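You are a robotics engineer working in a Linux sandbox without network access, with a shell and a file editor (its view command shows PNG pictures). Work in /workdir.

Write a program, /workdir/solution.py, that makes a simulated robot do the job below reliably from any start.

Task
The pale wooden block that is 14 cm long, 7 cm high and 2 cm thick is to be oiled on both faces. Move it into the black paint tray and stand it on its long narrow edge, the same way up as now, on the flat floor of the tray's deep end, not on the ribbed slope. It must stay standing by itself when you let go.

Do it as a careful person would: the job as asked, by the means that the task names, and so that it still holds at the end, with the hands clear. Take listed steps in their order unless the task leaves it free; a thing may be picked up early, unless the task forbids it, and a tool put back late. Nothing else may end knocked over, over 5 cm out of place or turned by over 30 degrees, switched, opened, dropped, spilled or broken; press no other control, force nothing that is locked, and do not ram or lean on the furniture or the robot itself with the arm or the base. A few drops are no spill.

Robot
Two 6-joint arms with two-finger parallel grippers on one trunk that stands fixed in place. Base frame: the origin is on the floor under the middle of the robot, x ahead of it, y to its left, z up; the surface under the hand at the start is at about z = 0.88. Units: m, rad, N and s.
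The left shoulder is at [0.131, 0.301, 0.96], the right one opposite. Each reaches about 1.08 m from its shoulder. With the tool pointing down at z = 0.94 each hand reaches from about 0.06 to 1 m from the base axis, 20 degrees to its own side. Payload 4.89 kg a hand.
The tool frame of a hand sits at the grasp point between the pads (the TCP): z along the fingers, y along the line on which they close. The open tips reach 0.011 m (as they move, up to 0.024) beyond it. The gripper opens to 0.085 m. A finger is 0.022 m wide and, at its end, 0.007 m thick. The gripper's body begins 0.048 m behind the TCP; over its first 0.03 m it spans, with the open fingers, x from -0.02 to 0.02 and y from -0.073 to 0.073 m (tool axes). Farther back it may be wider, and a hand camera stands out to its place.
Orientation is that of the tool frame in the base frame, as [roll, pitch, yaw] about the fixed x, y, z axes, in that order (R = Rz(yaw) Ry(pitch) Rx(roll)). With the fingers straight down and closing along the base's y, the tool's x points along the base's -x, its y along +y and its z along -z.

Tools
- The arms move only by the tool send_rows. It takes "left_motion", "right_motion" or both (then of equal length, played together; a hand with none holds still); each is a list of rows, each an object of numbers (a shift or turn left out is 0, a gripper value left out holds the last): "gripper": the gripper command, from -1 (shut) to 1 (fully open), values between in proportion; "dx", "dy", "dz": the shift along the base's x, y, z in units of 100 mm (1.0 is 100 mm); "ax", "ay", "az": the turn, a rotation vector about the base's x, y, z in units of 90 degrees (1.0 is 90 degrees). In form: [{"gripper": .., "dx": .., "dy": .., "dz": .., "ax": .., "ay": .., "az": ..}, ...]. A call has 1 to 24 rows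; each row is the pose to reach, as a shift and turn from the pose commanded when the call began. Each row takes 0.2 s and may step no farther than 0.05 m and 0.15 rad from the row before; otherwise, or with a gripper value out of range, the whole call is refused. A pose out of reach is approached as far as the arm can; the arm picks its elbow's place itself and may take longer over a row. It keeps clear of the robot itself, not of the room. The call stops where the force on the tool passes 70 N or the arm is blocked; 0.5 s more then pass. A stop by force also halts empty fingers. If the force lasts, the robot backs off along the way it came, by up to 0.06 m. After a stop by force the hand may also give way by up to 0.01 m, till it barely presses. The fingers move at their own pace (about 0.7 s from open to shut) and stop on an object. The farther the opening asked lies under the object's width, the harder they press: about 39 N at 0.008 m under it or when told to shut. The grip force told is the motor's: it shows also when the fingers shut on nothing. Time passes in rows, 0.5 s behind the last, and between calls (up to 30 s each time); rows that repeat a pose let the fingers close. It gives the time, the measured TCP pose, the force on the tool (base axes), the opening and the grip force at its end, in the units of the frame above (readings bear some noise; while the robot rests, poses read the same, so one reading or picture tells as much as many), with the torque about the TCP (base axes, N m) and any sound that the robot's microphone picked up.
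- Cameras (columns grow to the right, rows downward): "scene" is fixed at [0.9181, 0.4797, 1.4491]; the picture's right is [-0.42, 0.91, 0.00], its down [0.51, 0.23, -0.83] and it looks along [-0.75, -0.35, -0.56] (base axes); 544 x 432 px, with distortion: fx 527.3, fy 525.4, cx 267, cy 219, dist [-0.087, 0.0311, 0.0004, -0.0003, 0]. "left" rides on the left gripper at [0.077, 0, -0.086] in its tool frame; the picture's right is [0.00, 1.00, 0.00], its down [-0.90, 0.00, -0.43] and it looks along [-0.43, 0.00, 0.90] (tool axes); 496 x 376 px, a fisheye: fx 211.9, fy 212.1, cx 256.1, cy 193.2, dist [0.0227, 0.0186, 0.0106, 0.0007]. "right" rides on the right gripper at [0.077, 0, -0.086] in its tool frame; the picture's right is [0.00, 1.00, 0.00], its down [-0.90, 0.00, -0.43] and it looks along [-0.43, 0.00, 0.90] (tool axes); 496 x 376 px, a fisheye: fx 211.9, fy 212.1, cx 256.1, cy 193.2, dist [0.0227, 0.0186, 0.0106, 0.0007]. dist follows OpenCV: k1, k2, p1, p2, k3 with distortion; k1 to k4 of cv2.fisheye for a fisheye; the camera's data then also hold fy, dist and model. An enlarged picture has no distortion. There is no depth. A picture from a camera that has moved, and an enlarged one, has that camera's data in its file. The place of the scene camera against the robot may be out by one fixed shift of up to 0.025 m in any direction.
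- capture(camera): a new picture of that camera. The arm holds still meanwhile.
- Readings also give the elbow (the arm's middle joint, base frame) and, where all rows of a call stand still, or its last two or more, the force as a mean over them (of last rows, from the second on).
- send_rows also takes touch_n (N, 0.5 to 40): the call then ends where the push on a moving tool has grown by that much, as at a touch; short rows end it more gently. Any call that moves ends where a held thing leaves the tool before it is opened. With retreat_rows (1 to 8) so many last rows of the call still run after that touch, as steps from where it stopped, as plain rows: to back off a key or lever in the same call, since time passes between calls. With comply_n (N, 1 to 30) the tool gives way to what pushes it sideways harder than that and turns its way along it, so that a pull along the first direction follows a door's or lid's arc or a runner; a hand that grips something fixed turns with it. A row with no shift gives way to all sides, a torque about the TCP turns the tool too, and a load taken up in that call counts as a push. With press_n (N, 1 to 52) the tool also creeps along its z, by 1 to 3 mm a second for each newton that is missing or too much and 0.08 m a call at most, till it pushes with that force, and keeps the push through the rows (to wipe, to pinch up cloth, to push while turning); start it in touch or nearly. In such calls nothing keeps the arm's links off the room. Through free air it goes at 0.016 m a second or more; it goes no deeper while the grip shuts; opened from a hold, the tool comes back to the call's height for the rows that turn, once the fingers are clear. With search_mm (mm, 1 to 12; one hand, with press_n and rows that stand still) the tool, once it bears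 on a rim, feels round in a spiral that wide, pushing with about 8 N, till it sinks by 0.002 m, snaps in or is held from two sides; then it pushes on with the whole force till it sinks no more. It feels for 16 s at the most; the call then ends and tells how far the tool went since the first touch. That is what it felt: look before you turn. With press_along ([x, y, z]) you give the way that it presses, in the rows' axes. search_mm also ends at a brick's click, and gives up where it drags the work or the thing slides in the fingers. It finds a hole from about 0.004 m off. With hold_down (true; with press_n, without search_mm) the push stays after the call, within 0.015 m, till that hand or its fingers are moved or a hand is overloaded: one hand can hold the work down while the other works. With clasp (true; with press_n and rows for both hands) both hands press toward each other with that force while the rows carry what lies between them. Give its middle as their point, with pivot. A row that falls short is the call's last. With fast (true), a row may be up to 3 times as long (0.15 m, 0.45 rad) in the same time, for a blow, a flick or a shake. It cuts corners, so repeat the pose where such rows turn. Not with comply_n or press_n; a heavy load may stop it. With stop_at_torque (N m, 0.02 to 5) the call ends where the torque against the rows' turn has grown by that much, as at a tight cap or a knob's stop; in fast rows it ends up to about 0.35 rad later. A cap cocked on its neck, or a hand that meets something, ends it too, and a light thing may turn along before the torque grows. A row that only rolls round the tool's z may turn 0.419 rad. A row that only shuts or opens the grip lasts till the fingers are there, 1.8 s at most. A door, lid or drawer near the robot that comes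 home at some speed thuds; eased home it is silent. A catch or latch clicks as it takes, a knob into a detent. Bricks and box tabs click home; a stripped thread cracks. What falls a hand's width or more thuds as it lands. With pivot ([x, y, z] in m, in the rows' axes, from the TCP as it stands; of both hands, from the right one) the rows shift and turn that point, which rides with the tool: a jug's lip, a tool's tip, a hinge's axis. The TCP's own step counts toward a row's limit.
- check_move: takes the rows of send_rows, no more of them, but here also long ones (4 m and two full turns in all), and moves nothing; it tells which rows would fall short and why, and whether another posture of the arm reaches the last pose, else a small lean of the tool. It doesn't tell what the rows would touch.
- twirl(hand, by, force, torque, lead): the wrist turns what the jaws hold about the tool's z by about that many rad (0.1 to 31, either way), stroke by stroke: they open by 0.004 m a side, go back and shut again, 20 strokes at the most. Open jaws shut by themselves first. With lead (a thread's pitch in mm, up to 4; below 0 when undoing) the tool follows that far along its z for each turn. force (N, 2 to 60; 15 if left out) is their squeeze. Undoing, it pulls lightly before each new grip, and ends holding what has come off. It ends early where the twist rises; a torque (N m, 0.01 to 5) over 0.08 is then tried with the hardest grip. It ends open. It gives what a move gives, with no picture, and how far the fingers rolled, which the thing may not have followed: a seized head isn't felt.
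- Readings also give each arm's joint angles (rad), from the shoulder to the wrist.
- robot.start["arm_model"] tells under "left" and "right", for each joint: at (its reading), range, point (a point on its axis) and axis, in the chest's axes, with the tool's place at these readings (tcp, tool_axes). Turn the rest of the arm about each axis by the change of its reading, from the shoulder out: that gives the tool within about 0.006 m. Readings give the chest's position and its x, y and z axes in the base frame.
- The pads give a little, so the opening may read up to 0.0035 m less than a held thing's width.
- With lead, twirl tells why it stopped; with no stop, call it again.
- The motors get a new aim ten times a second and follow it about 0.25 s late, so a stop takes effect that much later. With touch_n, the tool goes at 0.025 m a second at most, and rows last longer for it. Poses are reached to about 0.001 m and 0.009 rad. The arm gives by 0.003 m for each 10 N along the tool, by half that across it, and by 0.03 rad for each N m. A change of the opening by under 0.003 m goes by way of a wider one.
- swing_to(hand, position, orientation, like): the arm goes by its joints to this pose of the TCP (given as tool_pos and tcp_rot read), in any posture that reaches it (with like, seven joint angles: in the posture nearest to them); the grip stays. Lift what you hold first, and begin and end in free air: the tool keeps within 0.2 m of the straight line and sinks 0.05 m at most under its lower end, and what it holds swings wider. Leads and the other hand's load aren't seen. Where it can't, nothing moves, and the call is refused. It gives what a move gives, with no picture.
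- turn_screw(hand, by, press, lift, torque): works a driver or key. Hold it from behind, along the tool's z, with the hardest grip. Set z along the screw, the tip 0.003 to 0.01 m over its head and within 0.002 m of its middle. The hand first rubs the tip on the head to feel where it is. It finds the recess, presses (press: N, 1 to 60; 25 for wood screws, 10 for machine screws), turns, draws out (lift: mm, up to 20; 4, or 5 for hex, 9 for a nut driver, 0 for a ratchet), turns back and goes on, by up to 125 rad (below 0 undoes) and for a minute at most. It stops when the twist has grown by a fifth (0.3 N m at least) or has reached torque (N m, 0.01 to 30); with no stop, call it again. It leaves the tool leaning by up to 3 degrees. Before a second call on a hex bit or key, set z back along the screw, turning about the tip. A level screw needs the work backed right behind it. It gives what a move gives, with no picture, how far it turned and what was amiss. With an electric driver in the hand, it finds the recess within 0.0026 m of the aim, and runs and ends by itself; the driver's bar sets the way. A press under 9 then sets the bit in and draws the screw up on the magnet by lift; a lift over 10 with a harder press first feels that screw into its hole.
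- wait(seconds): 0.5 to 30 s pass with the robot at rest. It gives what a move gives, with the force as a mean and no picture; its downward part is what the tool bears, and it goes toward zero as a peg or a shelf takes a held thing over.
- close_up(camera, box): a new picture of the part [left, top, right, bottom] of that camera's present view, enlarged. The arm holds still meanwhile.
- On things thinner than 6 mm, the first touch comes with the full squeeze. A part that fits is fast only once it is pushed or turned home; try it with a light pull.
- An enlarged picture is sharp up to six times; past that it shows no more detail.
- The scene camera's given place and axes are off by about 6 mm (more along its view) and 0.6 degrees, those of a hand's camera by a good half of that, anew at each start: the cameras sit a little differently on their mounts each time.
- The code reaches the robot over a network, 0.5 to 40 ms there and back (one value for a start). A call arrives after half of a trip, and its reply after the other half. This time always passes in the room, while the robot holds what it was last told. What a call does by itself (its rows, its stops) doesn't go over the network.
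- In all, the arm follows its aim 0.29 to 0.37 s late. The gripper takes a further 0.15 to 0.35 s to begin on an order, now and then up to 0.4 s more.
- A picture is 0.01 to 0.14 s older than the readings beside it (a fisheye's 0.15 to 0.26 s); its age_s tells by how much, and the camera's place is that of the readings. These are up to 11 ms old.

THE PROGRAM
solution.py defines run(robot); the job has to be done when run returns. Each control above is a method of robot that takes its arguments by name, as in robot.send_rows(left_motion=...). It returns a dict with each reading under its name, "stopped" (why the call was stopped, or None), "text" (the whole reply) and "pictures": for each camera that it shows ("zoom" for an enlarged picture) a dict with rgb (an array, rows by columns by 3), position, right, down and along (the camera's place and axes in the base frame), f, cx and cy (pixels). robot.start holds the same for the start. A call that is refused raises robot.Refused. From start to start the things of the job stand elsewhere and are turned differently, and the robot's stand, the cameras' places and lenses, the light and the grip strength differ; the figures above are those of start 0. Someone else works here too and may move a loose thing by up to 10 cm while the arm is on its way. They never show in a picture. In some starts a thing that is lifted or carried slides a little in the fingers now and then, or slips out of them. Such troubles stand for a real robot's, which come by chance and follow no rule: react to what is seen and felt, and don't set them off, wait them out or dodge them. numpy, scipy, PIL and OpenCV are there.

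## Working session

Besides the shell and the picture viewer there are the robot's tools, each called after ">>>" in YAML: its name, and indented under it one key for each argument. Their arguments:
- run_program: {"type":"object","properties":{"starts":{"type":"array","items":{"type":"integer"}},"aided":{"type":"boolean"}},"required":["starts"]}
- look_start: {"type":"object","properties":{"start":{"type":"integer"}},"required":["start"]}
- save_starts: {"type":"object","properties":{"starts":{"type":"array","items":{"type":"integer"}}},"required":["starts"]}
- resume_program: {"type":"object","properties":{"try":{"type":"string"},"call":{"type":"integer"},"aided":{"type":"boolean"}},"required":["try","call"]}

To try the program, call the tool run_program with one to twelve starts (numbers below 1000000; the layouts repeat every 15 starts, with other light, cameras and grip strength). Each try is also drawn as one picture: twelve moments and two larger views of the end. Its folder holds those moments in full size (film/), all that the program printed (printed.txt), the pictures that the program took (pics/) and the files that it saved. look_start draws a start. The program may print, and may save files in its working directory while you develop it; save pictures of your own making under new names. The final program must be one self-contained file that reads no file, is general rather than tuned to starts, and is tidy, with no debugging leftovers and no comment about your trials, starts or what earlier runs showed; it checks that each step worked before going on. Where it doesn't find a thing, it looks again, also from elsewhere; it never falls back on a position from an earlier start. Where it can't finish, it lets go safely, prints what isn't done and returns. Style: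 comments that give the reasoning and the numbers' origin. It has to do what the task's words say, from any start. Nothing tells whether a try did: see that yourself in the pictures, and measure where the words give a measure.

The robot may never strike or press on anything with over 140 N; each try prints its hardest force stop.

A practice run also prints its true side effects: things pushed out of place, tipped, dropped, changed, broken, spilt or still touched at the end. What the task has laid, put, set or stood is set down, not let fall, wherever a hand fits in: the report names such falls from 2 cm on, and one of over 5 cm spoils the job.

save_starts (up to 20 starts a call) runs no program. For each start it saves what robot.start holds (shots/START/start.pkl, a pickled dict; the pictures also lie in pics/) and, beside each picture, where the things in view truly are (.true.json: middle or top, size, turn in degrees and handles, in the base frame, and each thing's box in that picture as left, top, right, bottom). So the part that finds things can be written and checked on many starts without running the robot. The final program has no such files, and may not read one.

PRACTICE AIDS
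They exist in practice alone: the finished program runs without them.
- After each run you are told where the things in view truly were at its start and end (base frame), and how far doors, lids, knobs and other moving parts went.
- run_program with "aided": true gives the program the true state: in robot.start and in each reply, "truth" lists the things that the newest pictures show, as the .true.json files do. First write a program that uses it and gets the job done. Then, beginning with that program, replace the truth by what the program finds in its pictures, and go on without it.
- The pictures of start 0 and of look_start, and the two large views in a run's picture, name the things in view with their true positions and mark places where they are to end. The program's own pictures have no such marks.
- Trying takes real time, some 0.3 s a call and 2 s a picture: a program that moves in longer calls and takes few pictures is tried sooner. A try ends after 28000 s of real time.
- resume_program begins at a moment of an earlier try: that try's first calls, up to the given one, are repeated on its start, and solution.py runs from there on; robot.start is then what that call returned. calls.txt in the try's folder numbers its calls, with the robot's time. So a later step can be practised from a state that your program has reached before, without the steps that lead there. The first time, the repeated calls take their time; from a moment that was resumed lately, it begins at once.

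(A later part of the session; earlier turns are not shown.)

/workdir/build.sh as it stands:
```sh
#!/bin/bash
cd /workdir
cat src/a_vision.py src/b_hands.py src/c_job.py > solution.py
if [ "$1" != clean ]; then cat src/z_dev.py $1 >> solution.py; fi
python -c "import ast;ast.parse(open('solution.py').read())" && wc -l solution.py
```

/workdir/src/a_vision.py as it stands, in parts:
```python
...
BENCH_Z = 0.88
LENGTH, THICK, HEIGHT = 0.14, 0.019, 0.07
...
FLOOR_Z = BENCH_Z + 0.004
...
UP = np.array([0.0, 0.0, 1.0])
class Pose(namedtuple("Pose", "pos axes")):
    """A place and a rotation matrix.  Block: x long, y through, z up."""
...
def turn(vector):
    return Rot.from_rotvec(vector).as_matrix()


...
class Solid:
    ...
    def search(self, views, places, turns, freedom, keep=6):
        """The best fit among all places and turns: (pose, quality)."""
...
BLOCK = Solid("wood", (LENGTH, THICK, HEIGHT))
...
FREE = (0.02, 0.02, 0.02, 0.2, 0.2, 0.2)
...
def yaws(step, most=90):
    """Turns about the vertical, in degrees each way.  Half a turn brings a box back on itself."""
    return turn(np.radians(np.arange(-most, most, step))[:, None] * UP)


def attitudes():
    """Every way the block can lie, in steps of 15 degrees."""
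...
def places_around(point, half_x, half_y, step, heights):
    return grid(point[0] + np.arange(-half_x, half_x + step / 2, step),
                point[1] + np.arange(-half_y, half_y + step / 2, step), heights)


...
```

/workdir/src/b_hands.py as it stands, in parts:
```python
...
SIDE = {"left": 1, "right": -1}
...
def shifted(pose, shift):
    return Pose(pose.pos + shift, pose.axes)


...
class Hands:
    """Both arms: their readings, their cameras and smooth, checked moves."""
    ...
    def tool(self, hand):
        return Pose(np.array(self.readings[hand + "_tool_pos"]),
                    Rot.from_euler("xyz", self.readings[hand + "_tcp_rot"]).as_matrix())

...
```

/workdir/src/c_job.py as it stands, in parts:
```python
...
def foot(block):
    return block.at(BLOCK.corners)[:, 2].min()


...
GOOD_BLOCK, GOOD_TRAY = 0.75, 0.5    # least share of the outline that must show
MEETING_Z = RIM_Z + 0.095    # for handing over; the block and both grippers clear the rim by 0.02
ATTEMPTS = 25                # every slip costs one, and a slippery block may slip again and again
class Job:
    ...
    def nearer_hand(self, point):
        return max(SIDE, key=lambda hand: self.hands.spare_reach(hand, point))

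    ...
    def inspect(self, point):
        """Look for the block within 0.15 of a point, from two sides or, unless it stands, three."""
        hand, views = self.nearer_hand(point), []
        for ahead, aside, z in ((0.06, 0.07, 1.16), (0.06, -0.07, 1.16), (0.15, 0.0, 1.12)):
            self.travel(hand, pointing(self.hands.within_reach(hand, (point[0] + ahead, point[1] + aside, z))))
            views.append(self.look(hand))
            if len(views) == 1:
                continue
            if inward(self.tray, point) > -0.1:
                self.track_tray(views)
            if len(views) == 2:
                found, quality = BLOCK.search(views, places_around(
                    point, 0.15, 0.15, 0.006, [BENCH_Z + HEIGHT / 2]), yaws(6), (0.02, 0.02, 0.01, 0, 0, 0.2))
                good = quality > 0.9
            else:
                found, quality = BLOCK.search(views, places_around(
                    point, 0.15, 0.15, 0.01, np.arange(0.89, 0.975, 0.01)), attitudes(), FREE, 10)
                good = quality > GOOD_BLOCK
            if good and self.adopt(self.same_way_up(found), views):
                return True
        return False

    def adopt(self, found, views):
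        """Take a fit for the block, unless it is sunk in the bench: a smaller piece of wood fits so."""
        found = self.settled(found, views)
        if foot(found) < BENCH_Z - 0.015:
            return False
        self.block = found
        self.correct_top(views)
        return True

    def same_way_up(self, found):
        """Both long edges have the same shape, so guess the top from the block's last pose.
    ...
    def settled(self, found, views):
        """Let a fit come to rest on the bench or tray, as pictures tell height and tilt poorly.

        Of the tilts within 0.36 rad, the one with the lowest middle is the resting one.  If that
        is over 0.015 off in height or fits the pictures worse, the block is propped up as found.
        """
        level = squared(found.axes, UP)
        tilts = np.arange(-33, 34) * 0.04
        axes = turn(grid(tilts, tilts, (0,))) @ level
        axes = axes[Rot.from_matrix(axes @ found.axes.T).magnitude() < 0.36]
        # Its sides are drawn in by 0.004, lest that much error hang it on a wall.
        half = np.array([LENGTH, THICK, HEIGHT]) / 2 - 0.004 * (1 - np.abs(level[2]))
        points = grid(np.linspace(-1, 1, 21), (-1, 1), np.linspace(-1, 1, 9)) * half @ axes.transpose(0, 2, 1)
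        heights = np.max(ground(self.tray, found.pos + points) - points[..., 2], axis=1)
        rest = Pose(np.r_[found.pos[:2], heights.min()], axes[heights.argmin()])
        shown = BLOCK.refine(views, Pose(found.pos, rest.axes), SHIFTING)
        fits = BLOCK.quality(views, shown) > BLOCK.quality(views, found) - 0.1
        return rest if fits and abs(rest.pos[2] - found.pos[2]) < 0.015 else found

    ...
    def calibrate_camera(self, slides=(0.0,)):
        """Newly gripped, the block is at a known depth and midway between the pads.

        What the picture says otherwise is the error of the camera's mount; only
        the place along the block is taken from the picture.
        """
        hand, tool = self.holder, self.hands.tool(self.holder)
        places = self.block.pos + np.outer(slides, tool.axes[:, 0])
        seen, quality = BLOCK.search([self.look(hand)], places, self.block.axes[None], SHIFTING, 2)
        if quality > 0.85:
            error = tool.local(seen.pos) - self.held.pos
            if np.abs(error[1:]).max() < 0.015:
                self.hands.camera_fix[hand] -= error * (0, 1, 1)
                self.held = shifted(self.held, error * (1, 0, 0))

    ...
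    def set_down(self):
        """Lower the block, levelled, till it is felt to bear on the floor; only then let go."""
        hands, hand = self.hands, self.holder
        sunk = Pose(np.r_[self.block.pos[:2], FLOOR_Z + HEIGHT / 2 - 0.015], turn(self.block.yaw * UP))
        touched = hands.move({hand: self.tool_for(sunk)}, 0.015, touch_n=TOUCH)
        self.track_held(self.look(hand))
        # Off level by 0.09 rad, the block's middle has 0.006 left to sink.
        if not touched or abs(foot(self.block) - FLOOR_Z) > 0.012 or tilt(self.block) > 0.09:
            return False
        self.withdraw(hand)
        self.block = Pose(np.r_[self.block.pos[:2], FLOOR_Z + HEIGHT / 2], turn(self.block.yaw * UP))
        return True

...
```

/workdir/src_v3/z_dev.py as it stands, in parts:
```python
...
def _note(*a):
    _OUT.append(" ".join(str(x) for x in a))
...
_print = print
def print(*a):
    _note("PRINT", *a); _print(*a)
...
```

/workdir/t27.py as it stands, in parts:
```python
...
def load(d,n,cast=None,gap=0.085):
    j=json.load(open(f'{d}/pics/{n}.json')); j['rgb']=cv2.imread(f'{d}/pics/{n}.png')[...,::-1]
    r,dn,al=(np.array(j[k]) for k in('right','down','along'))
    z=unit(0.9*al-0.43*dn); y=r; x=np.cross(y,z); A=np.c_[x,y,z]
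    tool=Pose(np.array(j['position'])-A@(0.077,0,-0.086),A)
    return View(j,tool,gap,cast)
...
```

>>> run_program:
  starts: [212,213,214,215,216,217,218,219,220,221,222,223]

```text
start 212: the program ran to its end; ended at 52 s after 39 calls; force stops 0; side effects: none; picture: runs/021_start212/film.png
truly, at the start (base frame, m): maple offcut middle [0.404, 0.524, 0.915], turned -168.0 degrees; paint tray top [0.66, 0.022, 0.884], turned -101.0 degrees; ear defenders middle [0.42, 0.7, 0.921], turned 90.0 degrees; paint tray middle [0.64, -0.082, 0.912], turned -101.0 degrees; panel with scribe moulding middle [0.72, 0.67, 0.893], turned -179.0 degrees; maple end panel middle [0.72, 0.37, 0.889], turned 88.0 degrees
truly, at the end (base frame, m): maple offcut middle [0.659, 0.018, 0.919], turned 169.0 degrees; paint tray top [0.66, 0.022, 0.884], turned -101.0 degrees; paint tray middle [0.64, -0.082, 0.912], turned -101.0 degrees; hanging cleat middle [0.66, -0.45, 0.889], turned 87.0 degrees; drawer bottom screw 4 middle [0.61, -0.747, 0.975], slid to 0.0 (shut -0.001, open 0.019); corner glue block middle [0.947, -0.07, 0.895], turned 95.0 degrees; brad nailer safety tip middle [0.968, 0.152, 1.084], slid to -0.0 (shut 0.0, open 0.006); dowel 1 middle [0.833, -0.51, 0.93], slid to 0.0 (shut -0.001, open 0.015); cedar shim middle [0.9, 0.25, 0.884], turned 94.0 degrees; dowel 2 middle [0.83, -0.43, 0.93], slid to 0.0 (shut -0.001, open 0.015); dowel 3 middle [0.827, -0.35, 0.93], slid to 0.0 (shut -0.001, open 0.015); dowelled rail middle [0.83, -0.43, 0.899], turned 92.0 degrees; maple end panel middle [0.72, 0.37, 0.889], turned 88.0 degrees; brad nailer trigger middle [1.035, 0.164, 1.034], slid to -0.0 (shut 0.0, open 0.008); battery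 charger plug middle [1.084, -0.05, 1.0], turned -90.0 degrees; battery charger cord middle [1.053, -0.122, 0.931]
truly, parts that move: brad nailer safety tip slides from 0 (shut) to 6 (open) mm: -0 at the start, -0 to -0 on the way, -0 at the end; dowel 3 slides from -1 (shut) to 15 (open) mm: 0 at the start, 0 to 0 on the way, 0 at the end; drawer bottom screw 4 slides from -1 (shut) to 19 (open) mm: 0 at the start, 0 to 0 on the way, 0 at the end; dowel 1 slides from -1 (shut) to 15 (open) mm: 0 at the start, 0 to 0 on the way, 0 at the end; dowel 2 slides from -1 (shut) to 15 (open) mm: 0 at the start, 0 to 0 on the way, 0 at the end; brad nailer trigger slides from 0 (shut) to 8 (open) mm: -0 at the start, -0 to -0 on the way, -0 at the end
Done: the block stands on the floor of the tray's deep end.

start 213: the program ran to its end; ended at 48 s after 39 calls; force stops 0; side effects: none; picture: runs/021_start213/film.png
truly, at the start (base frame, m): maple offcut middle [0.544, 0.23, 0.915], turned -35.0 degrees; paint tray top [0.684, -0.08, 0.884], turned -176.0 degrees; paint tray middle [0.579, -0.087, 0.912], turned -176.0 degrees; maple end panel middle [0.77, 0.32, 0.889], turned 88.0 degrees; hanging cleat middle [0.71, -0.5, 0.889], turned 87.0 degrees; ear defenders middle [0.47, 0.65, 0.921], turned 90.0 degrees
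truly, at the end (base frame, m): maple offcut middle [0.68, -0.082, 0.919], turned -86.0 degrees; paint tray top [0.684, -0.08, 0.884], turned -176.0 degrees; paint tray middle [0.579, -0.087, 0.912], turned -176.0 degrees; corner glue block middle [0.95, -0.066, 0.895], turned 95.0 degrees; hanging cleat middle [0.71, -0.5, 0.889], turned 87.0 degrees; drawer bottom screw 4 middle [0.66, -0.797, 0.975], slid to 0.0 (shut -0.001, open 0.019); dowel 3 middle [0.877, -0.4, 0.93], slid to 0.0 (shut -0.001, open 0.015); dowel 2 middle [0.88, -0.48, 0.93], slid to 0.0 (shut -0.001, open 0.015); cedar shim middle [0.95, 0.2, 0.884], turned 94.0 degrees; dowel 1 middle [0.883, -0.56, 0.93], slid to 0.0 (shut -0.001, open 0.015); dowelled rail middle [0.88, -0.48, 0.899], turned 92.0 degrees; maple end panel middle [0.77, 0.32, 0.889], turned 88.0 degrees; battery charger cord middle [1.103, -0.172, 0.931]
truly, parts that move: drawer bottom screw 4 slides from -1 (shut) to 19 (open) mm: 0 at the start, 0 to 0 on the way, 0 at the end; dowel 2 slides from -1 (shut) to 15 (open) mm: 0 at the start, 0 to 0 on the way, 0 at the end; dowel 1 slides from -1 (shut) to 15 (open) mm: 0 at the start, 0 to 0 on the way, 0 at the end; dowel 3 slides from -1 (shut) to 15 (open) mm: 0 at the start, 0 to 0 on the way, 0 at the end
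Done: the block stands on the floor of the tray's deep end.

start 214: the program ran to its end; ended at 49 s after 38 calls; force stops 0; side effects: none; picture: runs/021_start214/film.png
truly, at the start (base frame, m): maple offcut middle [0.439, 0.2, 0.915], turned 109.0 degrees; paint tray top [0.381, -0.048, 0.884], turned -11.0 degrees; maple end panel middle [0.72, 0.32, 0.889], turned 88.0 degrees; paint tray middle [0.484, -0.069, 0.912], turned -11.0 degrees; panel with scribe moulding middle [0.72, 0.62, 0.893], turned -179.0 degrees; cedar shim middle [0.9, 0.2, 0.884], turned 94.0 degrees; ear defenders middle [0.42, 0.65, 0.921], turned 90.0 degrees; brad nailer safety tip middle [0.968, 0.102, 1.084], slid to -0.0 (shut 0.0, open 0.006); orbital sander middle [1.049, 0.383, 0.96], turned 110.0 degrees
truly, at the end (base frame, m): maple offcut middle [0.379, -0.056, 0.919], turned 78.0 degrees; paint tray top [0.381, -0.048, 0.884], turned -11.0 degrees; paint tray middle [0.484, -0.069, 0.912], turned -11.0 degrees; hanging cleat middle [0.66, -0.5, 0.889], turned 87.0 degrees; drawer bottom screw 4 middle [0.61, -0.797, 0.975], slid to 0.0 (shut -0.001, open 0.019); dowel 2 middle [0.83, -0.48, 0.93], slid to 0.0 (shut -0.001, open 0.015)
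truly, parts that move: brad nailer safety tip slides from 0 (shut) to 6 (open) mm: -0 at the start, -0 to -0 on the way, -0 at the end; drawer bottom screw 4 slides from -1 (shut) to 19 (open) mm: 0 at the start, 0 to 0 on the way, 0 at the end; dowel 2 slides from -1 (shut) to 15 (open) mm: 0 at the start, 0 to 0 on the way, 0 at the end; dowel 3 slides from -1 (shut) to 15 (open) mm: 0 at the start, 0 to 0 on the way, 0 at the end; dowel 1 slides from -1 (shut) to 15 (open) mm: 0 at the start, 0 to 0 on the way, 0 at the end
Done: the block stands on the floor of the tray's deep end.

start 215: the program ran to its end; ended at 51 s after 39 calls; force stops 0; side effects: none; picture: runs/021_start215/film.png
truly, at the start (base frame, m): maple offcut middle [0.374, 0.241, 0.915], turned -9.0 degrees; paint tray top [0.619, -0.21, 0.884], turned 92.0 degrees; maple end panel middle [0.67, 0.27, 0.889], turned 88.0 degrees; dowel 3 middle [0.777, -0.45, 0.93], slid to 0.0 (shut -0.001, open 0.015); paint tray middle [0.616, -0.105, 0.912], turned 92.0 degrees; corner glue block middle [0.85, -0.225, 0.895], turned 95.0 degrees; dowel 2 middle [0.78, -0.53, 0.93], slid to 0.0 (shut -0.001, open 0.015); hanging cleat middle [0.61, -0.55, 0.889], turned 87.0 degrees; dowelled rail middle [0.78, -0.53, 0.899], turned 92.0 degrees; cedar shim middle [0.85, 0.15, 0.884], turned 94.0 degrees; brad nailer safety tip middle [0.918, 0.052, 1.084], slid to -0.0 (shut 0.0, open 0.006); dowel 1 middle [0.783, -0.61, 0.93], slid to 0.0 (shut -0.001, open 0.015); panel with scribe moulding middle [0.67, 0.57, 0.893], turned -179.0 degrees; battery charger cord middle [1.003, -0.222, 0.931]; orbital sander switch middle [0.984, 0.374, 0.974], turned to -0.0 degrees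 (shut 0.0, open 50.0); battery charger pack lock middle [1.04, -0.341, 0.956], turned to 90.0 degrees (shut 0.0, open 90.0)
truly, at the end (base frame, m): maple offcut middle [0.618, -0.212, 0.919], turned 2.0 degrees; paint tray middle [0.616, -0.105, 0.912], turned 92.0 degrees; corner glue block middle [0.85, -0.225, 0.895], turned 95.0 degrees; dowel 3 middle [0.777, -0.45, 0.93], slid to 0.0 (shut -0.001, open 0.015); drawer bottom screw 4 middle [0.56, -0.847, 0.975], slid to 0.0 (shut -0.001, open 0.019); hanging cleat middle [0.61, -0.55, 0.889], turned 87.0 degrees; dowel 1 middle [0.783, -0.61, 0.93], slid to 0.0 (shut -0.001, open 0.015); dowel 2 middle [0.78, -0.53, 0.93], slid to 0.0 (shut -0.001, open 0.015); dowelled rail middle [0.78, -0.53, 0.899], turned 92.0 degrees; battery charger cord middle [1.003, -0.222, 0.931]; brad nailer safety tip middle [0.918, 0.052, 1.084], slid to -0.0 (shut 0.0, open 0.006); flat carpenter pencil middle [0.85, -0.73, 0.883], turned 160.0 degrees; upturned drawer box middle [0.67, -0.95, 0.924], turned 94.0 degrees; cordless driver chuck middle [0.926, -0.878, 1.084], turned to -0.0 degrees (shut 0.0, open 360.0); glue gun trigger middle [0.994, -0.687, 1.034], slid to -0.0 (shut 0.0, open 0.008); cedar shim middle [0.85, 0.15, 0.884], turned 94.0 degrees
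truly, parts that move: dowel 3 slides from -1 (shut) to 15 (open) mm: 0 at the start, 0 to 0 on the way, 0 at the end; dowel 2 slides from -1 (shut) to 15 (open) mm: 0 at the start, 0 to 0 on the way, 0 at the end; brad nailer safety tip slides from 0 (shut) to 6 (open) mm: -0 at the start, -0 to -0 on the way, -0 at the end; dowel 1 slides from -1 (shut) to 15 (open) mm: 0 at the start, 0 to 0 on the way, 0 at the end; orbital sander switch turns from 0 (shut) to 50 (open) degrees: -0 at the start, -0 to -0 on the way, -0 at the end; battery charger pack lock turns from 0 (shut) to 90 (open) degrees: 90 at the start, 90 to 90 on the way, 90 at the end; brad nailer trigger slides from 0 (shut) to 8 (open) mm: -0 at the start, -0 to -0 on the way, -0 at the end; glue gun trigger slides from 0 (shut) to 8 (open) mm: -0 at the start, -0 to -0 on the way, -0 at the end
Done: the block stands on the floor of the tray's deep end.

start 216: the program ran to its end; ended at 74 s after 57 calls; force stops 0; side effects: none; picture: runs/021_start216/film.png
truly, at the start (base frame, m): maple offcut middle [0.414, 0.326, 0.915], turned -163.0 degrees; paint tray top [0.433, -0.013, 0.884], turned -65.0 degrees; dowel 3 middle [0.827, -0.4, 0.93], slid to 0.0 (shut -0.001, open 0.015); hanging cleat middle [0.66, -0.5, 0.889], turned 87.0 degrees; paint tray middle [0.477, -0.109, 0.912], turned -65.0 degrees; ear defenders middle [0.42, 0.65, 0.921], turned 90.0 degrees; panel with scribe moulding middle [0.72, 0.62, 0.893], turned -179.0 degrees; maple end panel middle [0.72, 0.32, 0.889], turned 88.0 degrees; dowelled rail middle [0.83, -0.48, 0.899], turned 92.0 degrees; corner glue block middle [0.9, -0.177, 0.895], turned 95.0 degrees; dowel 1 middle [0.833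, -0.56, 0.93], slid to 0.0 (shut -0.001, open 0.015); battery charger cord middle [1.053, -0.172, 0.931]
truly, at the end (base frame, m): maple offcut middle [0.432, -0.016, 0.919], turned -155.0 degrees; paint tray top [0.433, -0.013, 0.884], turned -65.0 degrees; paint tray middle [0.477, -0.109, 0.912], turned -65.0 degrees; hanging cleat middle [0.66, -0.5, 0.889], turned 87.0 degrees; drawer bottom screw 4 middle [0.61, -0.797, 0.975], slid to 0.0 (shut -0.001, open 0.019); spring clamp middle [0.431, -0.82, 0.892], turned 160.0 degrees; dowel 2 middle [0.83, -0.48, 0.93], slid to 0.0 (shut -0.001, open 0.015); dowel 1 middle [0.833, -0.56, 0.93], slid to 0.0 (shut -0.001, open 0.015)
truly, parts that move: dowel 3 slides from -1 (shut) to 15 (open) mm: 0 at the start, 0 to 0 on the way, 0 at the end; dowel 1 slides from -1 (shut) to 15 (open) mm: 0 at the start, 0 to 0 on the way, 0 at the end; drawer bottom screw 4 slides from -1 (shut) to 19 (open) mm: 0 at the start, 0 to 0 on the way, 0 at the end; dowel 2 slides from -1 (shut) to 15 (open) mm: 0 at the start, 0 to 0 on the way, 0 at the end
Setback: the block slipped out of the fingers.
Done: the block stands on the floor of the tray's deep end.

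start 217: the program ran to its end; ended at 51 s after 39 calls; force stops 0; side effects: none; picture: runs/021_start217/film.png
truly, at the start (base frame, m): maple offcut middle [0.372, 0.251, 0.915], turned -29.0 degrees; paint tray top [0.49, -0.167, 0.884], turned 30.0 degrees; paint tray middle [0.582, -0.115, 0.912], turned 30.0 degrees; dowel 3 middle [0.827, -0.4, 0.93], slid to 0.0 (shut -0.001, open 0.015); maple end panel middle [0.72, 0.32, 0.889], turned 88.0 degrees; hanging cleat middle [0.66, -0.5, 0.889], turned 87.0 degrees; dowel 2 middle [0.83, -0.48, 0.93], slid to 0.0 (shut -0.001, open 0.015); corner glue block middle [0.855, -0.12, 0.895], turned 95.0 degrees; dowelled rail middle [0.83, -0.48, 0.899], turned 92.0 degrees; dowel 1 middle [0.833, -0.56, 0.93], slid to 0.0 (shut -0.001, open 0.015); panel with scribe moulding middle [0.72, 0.62, 0.893], turned -179.0 degrees; ear defenders middle [0.42, 0.65, 0.921], turned 90.0 degrees; cedar shim middle [0.9, 0.2, 0.884], turned 94.0 degrees; brad nailer safety tip middle [0.968, 0.102, 1.084], slid to -0.0 (shut 0.0, open 0.006); battery charger cord middle [1.053, -0.172, 0.931]
truly, at the end (base frame, m): maple offcut middle [0.496, -0.172, 0.919], turned -61.0 degrees; paint tray top [0.49, -0.167, 0.884], turned 30.0 degrees; paint tray middle [0.582, -0.115, 0.912], turned 30.0 degrees; drawer bottom screw 4 middle [0.61, -0.797, 0.975], slid to 0.0 (shut -0.001, open 0.019); hanging cleat middle [0.66, -0.5, 0.889], turned 87.0 degrees; dowel 1 middle [0.833, -0.56, 0.93], slid to 0.0 (shut -0.001, open 0.015); dowel 2 middle [0.83, -0.48, 0.93], slid to 0.0 (shut -0.001, open 0.015); corner glue block middle [0.855, -0.12, 0.895], turned 95.0 degrees; dowelled rail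 middle [0.83, -0.48, 0.899], turned 92.0 degrees; dowel 3 middle [0.827, -0.4, 0.93], slid to 0.0 (shut -0.001, open 0.015); spring clamp middle [0.431, -0.82, 0.892], turned 160.0 degrees; upturned drawer box middle [0.72, -0.9, 0.924], turned 94.0 degrees
truly, parts that move: dowel 3 slides from -1 (shut) to 15 (open) mm: 0 at the start, 0 to 0 on the way, 0 at the end; dowel 2 slides from -1 (shut) to 15 (open) mm: 0 at the start, 0 to 0 on the way, 0 at the end; dowel 1 slides from -1 (shut) to 15 (open) mm: 0 at the start, 0 to 0 on the way, 0 at the end; brad nailer safety tip slides from 0 (shut) to 6 (open) mm: -0 at the start, -0 to -0 on the way, -0 at the end; drawer bottom screw 4 slides from -1 (shut) to 19 (open) mm: 0 at the start, 0 to 0 on the way, 0 at the end; drawer bottom screw 3 slides from -1 (shut) to 19 (open) mm: 0 at the start, 0 to 0 on the way, 0 at the end
Done: the block stands on the floor of the tray's deep end.

start 218: the program ran to its end; ended at 53 s after 39 calls; force stops 0; side effects: none; picture: runs/021_start218/film.png
truly, at the start (base frame, m): maple offcut middle [0.41, 0.41, 0.915], turned -82.0 degrees; paint tray top [0.49, -0.012, 0.884], turned -111.0 degrees; ear defenders middle [0.42, 0.65, 0.921], turned 90.0 degrees; panel with scribe moulding middle [0.72, 0.62, 0.893], turned -179.0 degrees; paint tray middle [0.453, -0.111, 0.912], turned -111.0 degrees; maple end panel middle [0.72, 0.32, 0.889], turned 88.0 degrees
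truly, at the end (base frame, m): maple offcut middle [0.491, -0.016, 0.919], turned 159.0 degrees; paint tray top [0.49, -0.012, 0.884], turned -111.0 degrees; paint tray middle [0.453, -0.111, 0.912], turned -111.0 degrees; hanging cleat middle [0.66, -0.5, 0.889], turned 87.0 degrees; drawer bottom screw 4 middle [0.61, -0.797, 0.975], slid to 0.0 (shut -0.001, open 0.019); spring clamp middle [0.431, -0.82, 0.892], turned 160.0 degrees; maple end panel middle [0.72, 0.32, 0.889], turned 88.0 degrees; corner glue block middle [0.9, -0.083, 0.895], turned 95.0 degrees
truly, parts that move: drawer bottom screw 4 slides from -1 (shut) to 19 (open) mm: 0 at the start, 0 to 0 on the way, 0 at the end
Done: the block stands on the floor of the tray's deep end.

start 219: the program ran to its end; ended at 50 s after 39 calls; force stops 0; side effects: none; picture: runs/021_start219/film.png
truly, at the start (base frame, m): maple offcut middle [0.379, 0.221, 0.915], turned 43.0 degrees; paint tray top [0.394, -0.158, 0.884], turned 3.0 degrees; paint tray middle [0.499, -0.153, 0.913], turned 3.0 degrees; dowel 3 middle [0.827, -0.4, 0.93], slid to 0.0 (shut -0.001, open 0.015); maple end panel middle [0.72, 0.32, 0.889], turned 88.0 degrees; hanging cleat middle [0.66, -0.5, 0.889], turned 87.0 degrees; dowel 2 middle [0.83, -0.48, 0.93], slid to 0.0 (shut -0.001, open 0.015); dowelled rail middle [0.83, -0.48, 0.899], turned 92.0 degrees; corner glue block middle [0.9, -0.051, 0.895], turned 95.0 degrees
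truly, at the end (base frame, m): maple offcut middle [0.396, -0.172, 0.919], turned 94.0 degrees; paint tray top [0.394, -0.158, 0.884], turned 3.0 degrees; paint tray middle [0.499, -0.153, 0.912], turned 3.0 degrees; drawer bottom screw 4 middle [0.61, -0.797, 0.975], slid to 0.0 (shut -0.001, open 0.019); hanging cleat middle [0.66, -0.5, 0.889], turned 87.0 degrees; spring clamp middle [0.431, -0.82, 0.892], turned 160.0 degrees; dowel 1 middle [0.833, -0.56, 0.93], slid to 0.0 (shut -0.001, open 0.015); dowel 2 middle [0.83, -0.48, 0.93], slid to 0.0 (shut -0.001, open 0.015)
truly, parts that move: dowel 3 slides from -1 (shut) to 15 (open) mm: 0 at the start, 0 to 0 on the way, 0 at the end; dowel 2 slides from -1 (shut) to 15 (open) mm: 0 at the start, 0 to 0 on the way, 0 at the end; drawer bottom screw 4 slides from -1 (shut) to 19 (open) mm: 0 at the start, 0 to 0 on the way, 0 at the end; dowel 1 slides from -1 (shut) to 15 (open) mm: 0 at the start, 0 to 0 on the way, 0 at the end; drawer bottom screw 3 slides from -1 (shut) to 19 (open) mm: 0 at the start, 0 to 0 on the way, 0 at the end
Done: the block stands on the floor of the tray's deep end.

start 220: the program ran to its end; ended at 53 s after 42 calls; force stops 0; side effects: none; picture: runs/021_start220/film.png
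truly, at the start (base frame, m): maple offcut middle [0.547, 0.128, 0.915], turned 137.0 degrees; paint tray top [0.456, -0.253, 0.884], turned 89.0 degrees; paint tray middle [0.457, -0.148, 0.913], turned 89.0 degrees; maple end panel middle [0.77, 0.27, 0.889], turned 88.0 degrees; corner glue block middle [0.835, -0.17, 0.895], turned 95.0 degrees; hanging cleat middle [0.71, -0.55, 0.889], turned 87.0 degrees; cedar shim middle [0.95, 0.15, 0.884], turned 94.0 degrees; dowel 3 middle [0.877, -0.45, 0.93], slid to 0.0 (shut -0.001, open 0.015)
truly, at the end (base frame, m): maple offcut middle [0.441, -0.252, 0.919], turned 179.0 degrees; paint tray top [0.456, -0.253, 0.884], turned 89.0 degrees; paint tray middle [0.457, -0.148, 0.912], turned 89.0 degrees; drawer bottom screw 4 middle [0.66, -0.847, 0.975], slid to 0.0 (shut -0.001, open 0.019); spring clamp middle [0.481, -0.87, 0.892], turned 160.0 degrees; hanging cleat middle [0.71, -0.55, 0.889], turned 87.0 degrees; corner glue block middle [0.835, -0.17, 0.895], turned 95.0 degrees
truly, parts that move: dowel 3 slides from -1 (shut) to 15 (open) mm: 0 at the start, 0 to 0 on the way, 0 at the end; dowel 2 slides from -1 (shut) to 15 (open) mm: 0 at the start, 0 to 0 on the way, 0 at the end; drawer bottom screw 4 slides from -1 (shut) to 19 (open) mm: 0 at the start, 0 to 0 on the way, 0 at the end
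Done: the block stands on the floor of the tray's deep end.

start 221: the program ran to its end; ended at 46 s after 38 calls; force stops 0; side effects: none; picture: runs/021_start221/film.png
truly, at the start (base frame, m): maple offcut middle [0.51, 0.221, 0.915], turned 148.0 degrees; paint tray top [0.53, 0.055, 0.884], turned -93.0 degrees; paint tray middle [0.525, -0.05, 0.912], turned -93.0 degrees; maple end panel middle [0.72, 0.32, 0.889], turned 88.0 degrees; ear defenders middle [0.42, 0.65, 0.921], turned 90.0 degrees
truly, at the end (base frame, m): maple offcut middle [0.529, 0.056, 0.919], turned 177.0 degrees; paint tray top [0.53, 0.055, 0.884], turned -93.0 degrees; paint tray middle [0.525, -0.05, 0.912], turned -93.0 degrees; hanging cleat middle [0.66, -0.5, 0.889], turned 87.0 degrees; maple end panel middle [0.72, 0.32, 0.889], turned 88.0 degrees; corner glue block middle [0.843, -0.12, 0.895], turned 95.0 degrees; drawer bottom screw 4 middle [0.61, -0.797, 0.975], slid to 0.0 (shut -0.001, open 0.019); dowel 2 middle [0.83, -0.48, 0.93], slid to 0.0 (shut -0.001, open 0.015); dowel 3 middle [0.827, -0.4, 0.93], slid to 0.0 (shut -0.001, open 0.015); dowel 1 middle [0.833, -0.56, 0.93], slid to 0.0 (shut -0.001, open 0.015); cedar shim middle [0.9, 0.2, 0.884], turned 94.0 degrees; dowelled rail middle [0.83, -0.48, 0.899], turned 92.0 degrees
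truly, parts that move: brad nailer safety tip slides from 0 (shut) to 6 (open) mm: -0 at the start, -0 to -0 on the way, -0 at the end; dowel 2 slides from -1 (shut) to 15 (open) mm: 0 at the start, 0 to 0 on the way, 0 at the end; drawer bottom screw 4 slides from -1 (shut) to 19 (open) mm: 0 at the start, 0 to 0 on the way, 0 at the end; dowel 3 slides from -1 (shut) to 15 (open) mm: 0 at the start, 0 to 0 on the way, 0 at the end; dowel 1 slides from -1 (shut) to 15 (open) mm: 0 at the start, 0 to 0 on the way, 0 at the end
Done: the block stands on the floor of the tray's deep end.

start 222: the program ran to its end; ended at 90 s after 65 calls; force stops 0; side effects: none; picture: runs/021_start222/film.png
truly, at the start (base frame, m): maple offcut middle [0.516, 0.419, 0.915], turned 46.0 degrees; paint tray top [0.604, -0.104, 0.884], turned -7.0 degrees; ear defenders middle [0.47, 0.7, 0.921], turned 90.0 degrees; maple end panel middle [0.77, 0.37, 0.889], turned 88.0 degrees; panel with scribe moulding middle [0.77, 0.67, 0.893], turned -179.0 degrees; paint tray middle [0.709, -0.117, 0.912], turned -7.0 degrees
truly, at the end (base frame, m): maple offcut middle [0.604, -0.121, 0.919], turned 83.0 degrees; paint tray middle [0.709, -0.117, 0.912], turned -7.0 degrees; drawer bottom screw 4 middle [0.66, -0.747, 0.975], slid to 0.0 (shut -0.001, open 0.019); hanging cleat middle [0.71, -0.45, 0.889], turned 87.0 degrees; dowel 3 middle [0.877, -0.35, 0.93], slid to 0.0 (shut -0.001, open 0.015); corner glue block middle [0.95, -0.103, 0.895], turned 95.0 degrees; dowel 1 middle [0.883, -0.51, 0.93], slid to 0.0 (shut -0.001, open 0.015); spring clamp middle [0.481, -0.77, 0.892], turned 160.0 degrees; dowel 2 middle [0.88, -0.43, 0.93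], slid to 0.0 (shut -0.001, open 0.015); dowelled rail middle [0.88, -0.43, 0.899], turned 92.0 degrees; upturned drawer box middle [0.77, -0.85, 0.924], turned 94.0 degrees
truly, parts that move: dowel 3 slides from -1 (shut) to 15 (open) mm: 0 at the start, 0 to 0 on the way, 0 at the end; dowel 2 slides from -1 (shut) to 15 (open) mm: 0 at the start, 0 to 0 on the way, 0 at the end; drawer bottom screw 4 slides from -1 (shut) to 19 (open) mm: 0 at the start, 0 to 0 on the way, 0 at the end; dowel 1 slides from -1 (shut) to 15 (open) mm: 0 at the start, 0 to 0 on the way, 0 at the end
Setback: the block isn't where it was.
Setback: the block slipped out of the fingers.
Done: the block stands on the floor of the tray's deep end.

start 223: the program ran to its end; ended at 52 s after 39 calls; force stops 0; side effects: none; picture: runs/021_start223/film.png
truly, at the start (base frame, m): maple offcut middle [0.476, 0.364, 0.915], turned -108.0 degrees; paint tray top [0.466, -0.162, 0.884], turned 21.0 degrees; paint tray middle [0.565, -0.125, 0.912], turned 21.0 degrees; ear defenders middle [0.47, 0.65, 0.921], turned 90.0 degrees; maple end panel middle [0.77, 0.32, 0.889], turned 88.0 degrees; corner glue block middle [0.865, -0.12, 0.895], turned 95.0 degrees; panel with scribe moulding middle [0.77, 0.62, 0.893], turned -179.0 degrees
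truly, at the end (base frame, m): maple offcut middle [0.47, -0.166, 0.919], turned 110.0 degrees; paint tray top [0.466, -0.162, 0.884], turned 21.0 degrees; paint tray middle [0.565, -0.125, 0.912], turned 21.0 degrees; drawer bottom screw 4 middle [0.66, -0.797, 0.975], slid to 0.0 (shut -0.001, open 0.019); hanging cleat middle [0.71, -0.5, 0.889], turned 87.0 degrees; spring clamp middle [0.481, -0.82, 0.892], turned 160.0 degrees; dowel 1 middle [0.883, -0.56, 0.93], slid to 0.0 (shut -0.001, open 0.015); corner glue block middle [0.865, -0.12, 0.895], turned 95.0 degrees; dowel 2 middle [0.88, -0.48, 0.93], slid to 0.0 (shut -0.001, open 0.015); dowelled rail middle [0.88, -0.48, 0.899], turned 92.0 degrees
truly, parts that move: drawer bottom screw 4 slides from -1 (shut) to 19 (open) mm: 0 at the start, 0 to 0 on the way, 0 at the end; dowel 1 slides from -1 (shut) to 15 (open) mm: 0 at the start, 0 to 0 on the way, 0 at the end; dowel 2 slides from -1 (shut) to 15 (open) mm: 0 at the start, 0 to 0 on the way, 0 at the end; dowel 3 slides from -1 (shut) to 15 (open) mm: 0 at the start, 0 to 0 on the way, 0 at the end
Done: the block stands on the floor of the tray's deep end.
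```

```bash
cd /workdir && cp solution.py solution_v021.py && python - <<'EOF'
import cv2,numpy as np,json,glob
fs=sorted(glob.glob('runs/021_start222/pics/*_left.png'))[3:11]
for f in fs: print(f[-12:],np.round(json.load(open(f[:-3]+'json'))['position'],3))
ims=[cv2.imread(f) for f in fs]
cv2.imwrite('pics/s222.png',cv2.resize(np.vstack([np.hstack(ims[:4]),np.hstack(ims[4:])]),None,fx=0.65,fy=0.65))
EOF
```

```text
009_left.png [0.403 0.331 1.305]
013_left.png [0.498 0.486 1.244]
015_left.png [0.499 0.346 1.244]
018_left.png [0.463 0.363 1.14 ]
020_left.png [0.5   0.488 1.245]
022_left.png [0.5   0.346 1.244]
025_left.png [0.464 0.364 1.141]
027_left.png [0.466 0.364 1.067]
```

View /workdir/pics/s222.png

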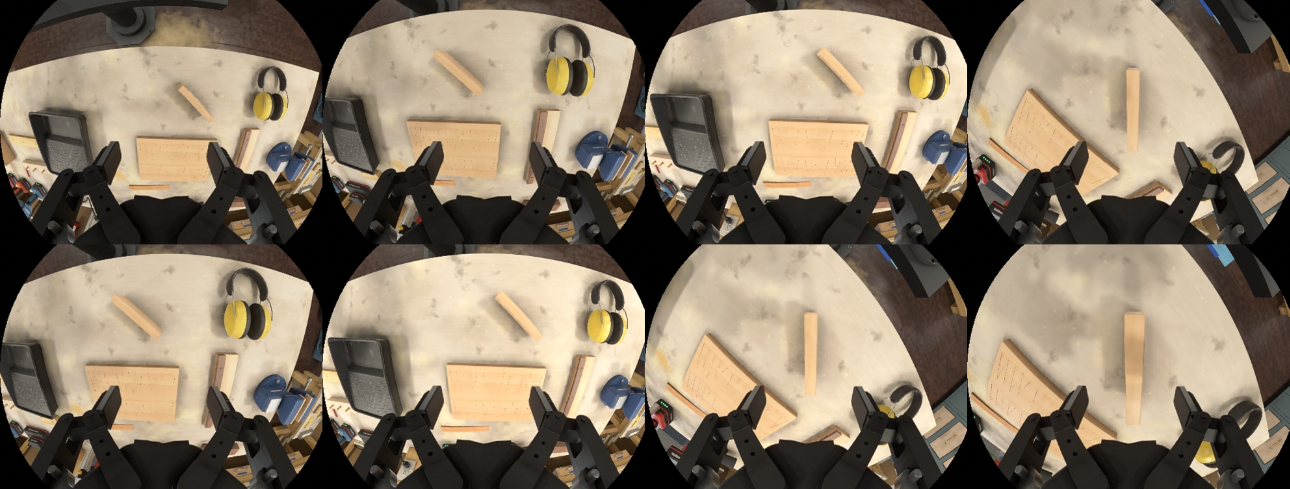

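```bash
cd /workdir && cat > t29.py <<'EOF'
from t27 import *
d='runs/021_start222'; v0=load(d,'002_left')
B=Pose(np.array([0.516,0.419,0.915]),turn(np.radians(46)*UP))
job=Job.__new__(Job); job.tray=Pose(np.array([0.709,-0.117,0.912]),turn(np.radians(-7)*UP)); job.block=B
vs=[load(d,n,v0.cast) for n in('013_left','015_left')]
f,q=BLOCK.search(vs,places_around(B.pos,0.15,0.15,0.006,[0.915]),yaws(6),(0.02,0.02,0.01,0,0,0.2)); print(np.round(f.pos,4),q)
B=job.settled(f,vs); print(np.round(B.pos,4))
for n in('018_left','025_left','027_left'):
    v=load(d,n,v0.cast)
    f,q=BLOCK.search([v],places_around(B.pos,0.13,0.13,0.005,B.pos[2:]),yaws(6)@B.axes,np.r_[0.012,0.012,0.012,0.01,0.01,0.21],4)
    s=job.settled(f,[v])
    print(n,np.round(f.pos,4),round(np.degrees(f.yaw),1),round(q,2),np.round(s.pos,4),round(foot(s),4))
EOF
python t29.py; python - <<'EOF'
# height error of the single-picture measurements in the logged runs
import glob,re,numpy as np
E=[]
for f in sorted(glob.glob('/workdir/runs/01[1-9]*/out.txt')+glob.glob('/workdir/runs/009*/out.txt')):
    L=open(f).read().split('\n')
    for i,l in enumerate(L[:-2]):
        if 'close_in' in l and 'cap' in L[i+1] and 'search wood [' in L[i+2]:
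            m=re.search(r'maple:\[([^]]*)\],([-\d.]+),t(\d+)',L[i+1]); k=re.search(r'search wood \[([^]]*)\]',L[i+2])
            if m:
                e=np.array(eval(k[1]))-eval(m[1])
                if np.linalg.norm(e[:2])<0.03: E.append(e[2]*1000)
print(len(E),np.round(np.percentile(E,[0,1,5,50,95,99,100]),1))
EOF
```

```text
[0.5157 0.4165 0.9006] 1.0
[0.5157 0.4165 0.915 ]
018_left [0.5197 0.419  0.8983] 46.2 1.0 [0.5197 0.419  0.8983] 0.8632
025_left [0.5188 0.4178 0.9002] 46.1 1.0 [0.5188 0.4178 0.915 ] 0.88
027_left [0.5189 0.4185 0.9017] 46.0 0.98 [0.5189 0.4185 0.915 ] 0.88
324 [-9.8 -8.5 -6.5 -0.8  4.5  8.1 13. ]
```

```bash
cd /workdir && python - <<'EOF'
p='src/c_job.py'; s=open(p).read()
def rep(a,b):
    global s
    assert s.count(a)==1,(a,s.count(a)); s=s.replace(a,b)
rep("""        hand, views = self.nearer_hand(point), []
""","""        hand, views, untouched = self.nearer_hand(point), [], self.block is None
""")
rep("""            if len(views) == 2:
                found, quality = BLOCK.search(views, places_around(
                    point, 0.15, 0.15, 0.006, [BENCH_Z + HEIGHT / 2]), yaws(6), (0.02, 0.02, 0.01, 0, 0, 0.2))
                good = quality > 0.9
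            else:
                found, quality = BLOCK.search(views, places_around(
                    point, 0.15, 0.15, 0.01, np.arange(0.89, 0.975, 0.01)), attitudes(), FREE, 10)
                good = quality > GOOD_BLOCK
            if good and self.adopt(self.same_way_up(found), views):
                return True
""","""            if untouched or len(views) == 2:
                found, quality = BLOCK.search(views, places_around(
                    point, 0.15, 0.15, 0.006, [BENCH_Z + HEIGHT / 2]), yaws(6), (0.02, 0.02, 0.01, 0, 0, 0.2))
            else:
                found, quality = BLOCK.search(views, places_around(
                    point, 0.15, 0.15, 0.01, np.arange(0.89, 0.975, 0.01)), attitudes(), FREE, 10)
            if quality < (0.9 if len(views) == 2 else GOOD_BLOCK):
                continue
            if untouched:
                # It still stands on the bench, so any other height is the error of the camera's mount.
                error = (foot(found) - BENCH_Z) * UP
                self.hands.camera_fix[hand] -= error @ self.hands.tool(hand).axes
                found = shifted(found, -error)
            if self.adopt(self.same_way_up(found), views):
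                return True
""")
rep("""        if foot(found) < BENCH_Z - 0.015:
""","""        if foot(found) < BENCH_Z - MOUNT_ERROR:
""")
rep("""        Of the tilts within 0.36 rad, the one with the lowest middle is the resting one.  If that
        is over 0.015 off in height or fits the pictures worse, the block is propped up as found.
""","""        Of the tilts within 0.36 rad, the one with the lowest middle is the resting one.  If that
        is over 0.015 lower or fits the pictures worse, the block is propped up as found.
""")
rep("""fits and abs(rest.pos[2] - found.pos[2]) < 0.015 else""","""fits and -MOUNT_ERROR < found.pos[2] - rest.pos[2] < 0.015 else""")
rep("""            if np.abs(error[1:]).max() < 0.015:""","""            if np.abs(error[1:]).max() < MOUNT_ERROR:""")
rep("""MEETING_Z = ""","""MOUNT_ERROR = 0.023          # the most a hand camera may be off along its view: 4 times the usual
MEETING_Z = """)
rep("""FLOOR_Z + HEIGHT / 2 - 0.015], turn""","""FLOOR_Z + HEIGHT / 2 - MOUNT_ERROR], turn""")
rep("""        # Off level by 0.09 rad, the block's middle has 0.006 left to sink.
        if not touched or abs(foot(self.block) - FLOOR_Z) > 0.012 or""","""        # The slope begins 0.023 over the floor.  Off level by 0.09 rad, the middle has 0.006 left to sink.
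        if not touched or foot(self.block) > FLOOR_Z + 0.018 or""")
open(p,'w').write(s)
EOF
cat > dev_mount.py <<'EOF'

# ---- development only: exaggerated errors of the camera mounts
_mr = np.random.default_rng()
_hi = Hands.__init__
def w(self, robot):
    _hi(self, robot)
    for h in SIDE:
        self.camera_fix[h] += np.array([-0.43, 0, 0.9]) * _mr.choice((-1, 1)) * 0.016 + _mr.normal(0, 0.002, 3)
    _print("MOUNT", {h: np.round(v, 3).tolist() for h, v in self.camera_fix.items()})
Hands.__init__ = w
_cc = Job.calibrate_camera
def w(self, *a):
    r = _cc(self, *a); _note("      fix", {h: np.round(v, 3).tolist() for h, v in self.hands.camera_fix.items()}); return r
Job.calibrate_camera = w
EOF
./build.sh dev_mount.py
```

```text
1202 solution.py
```

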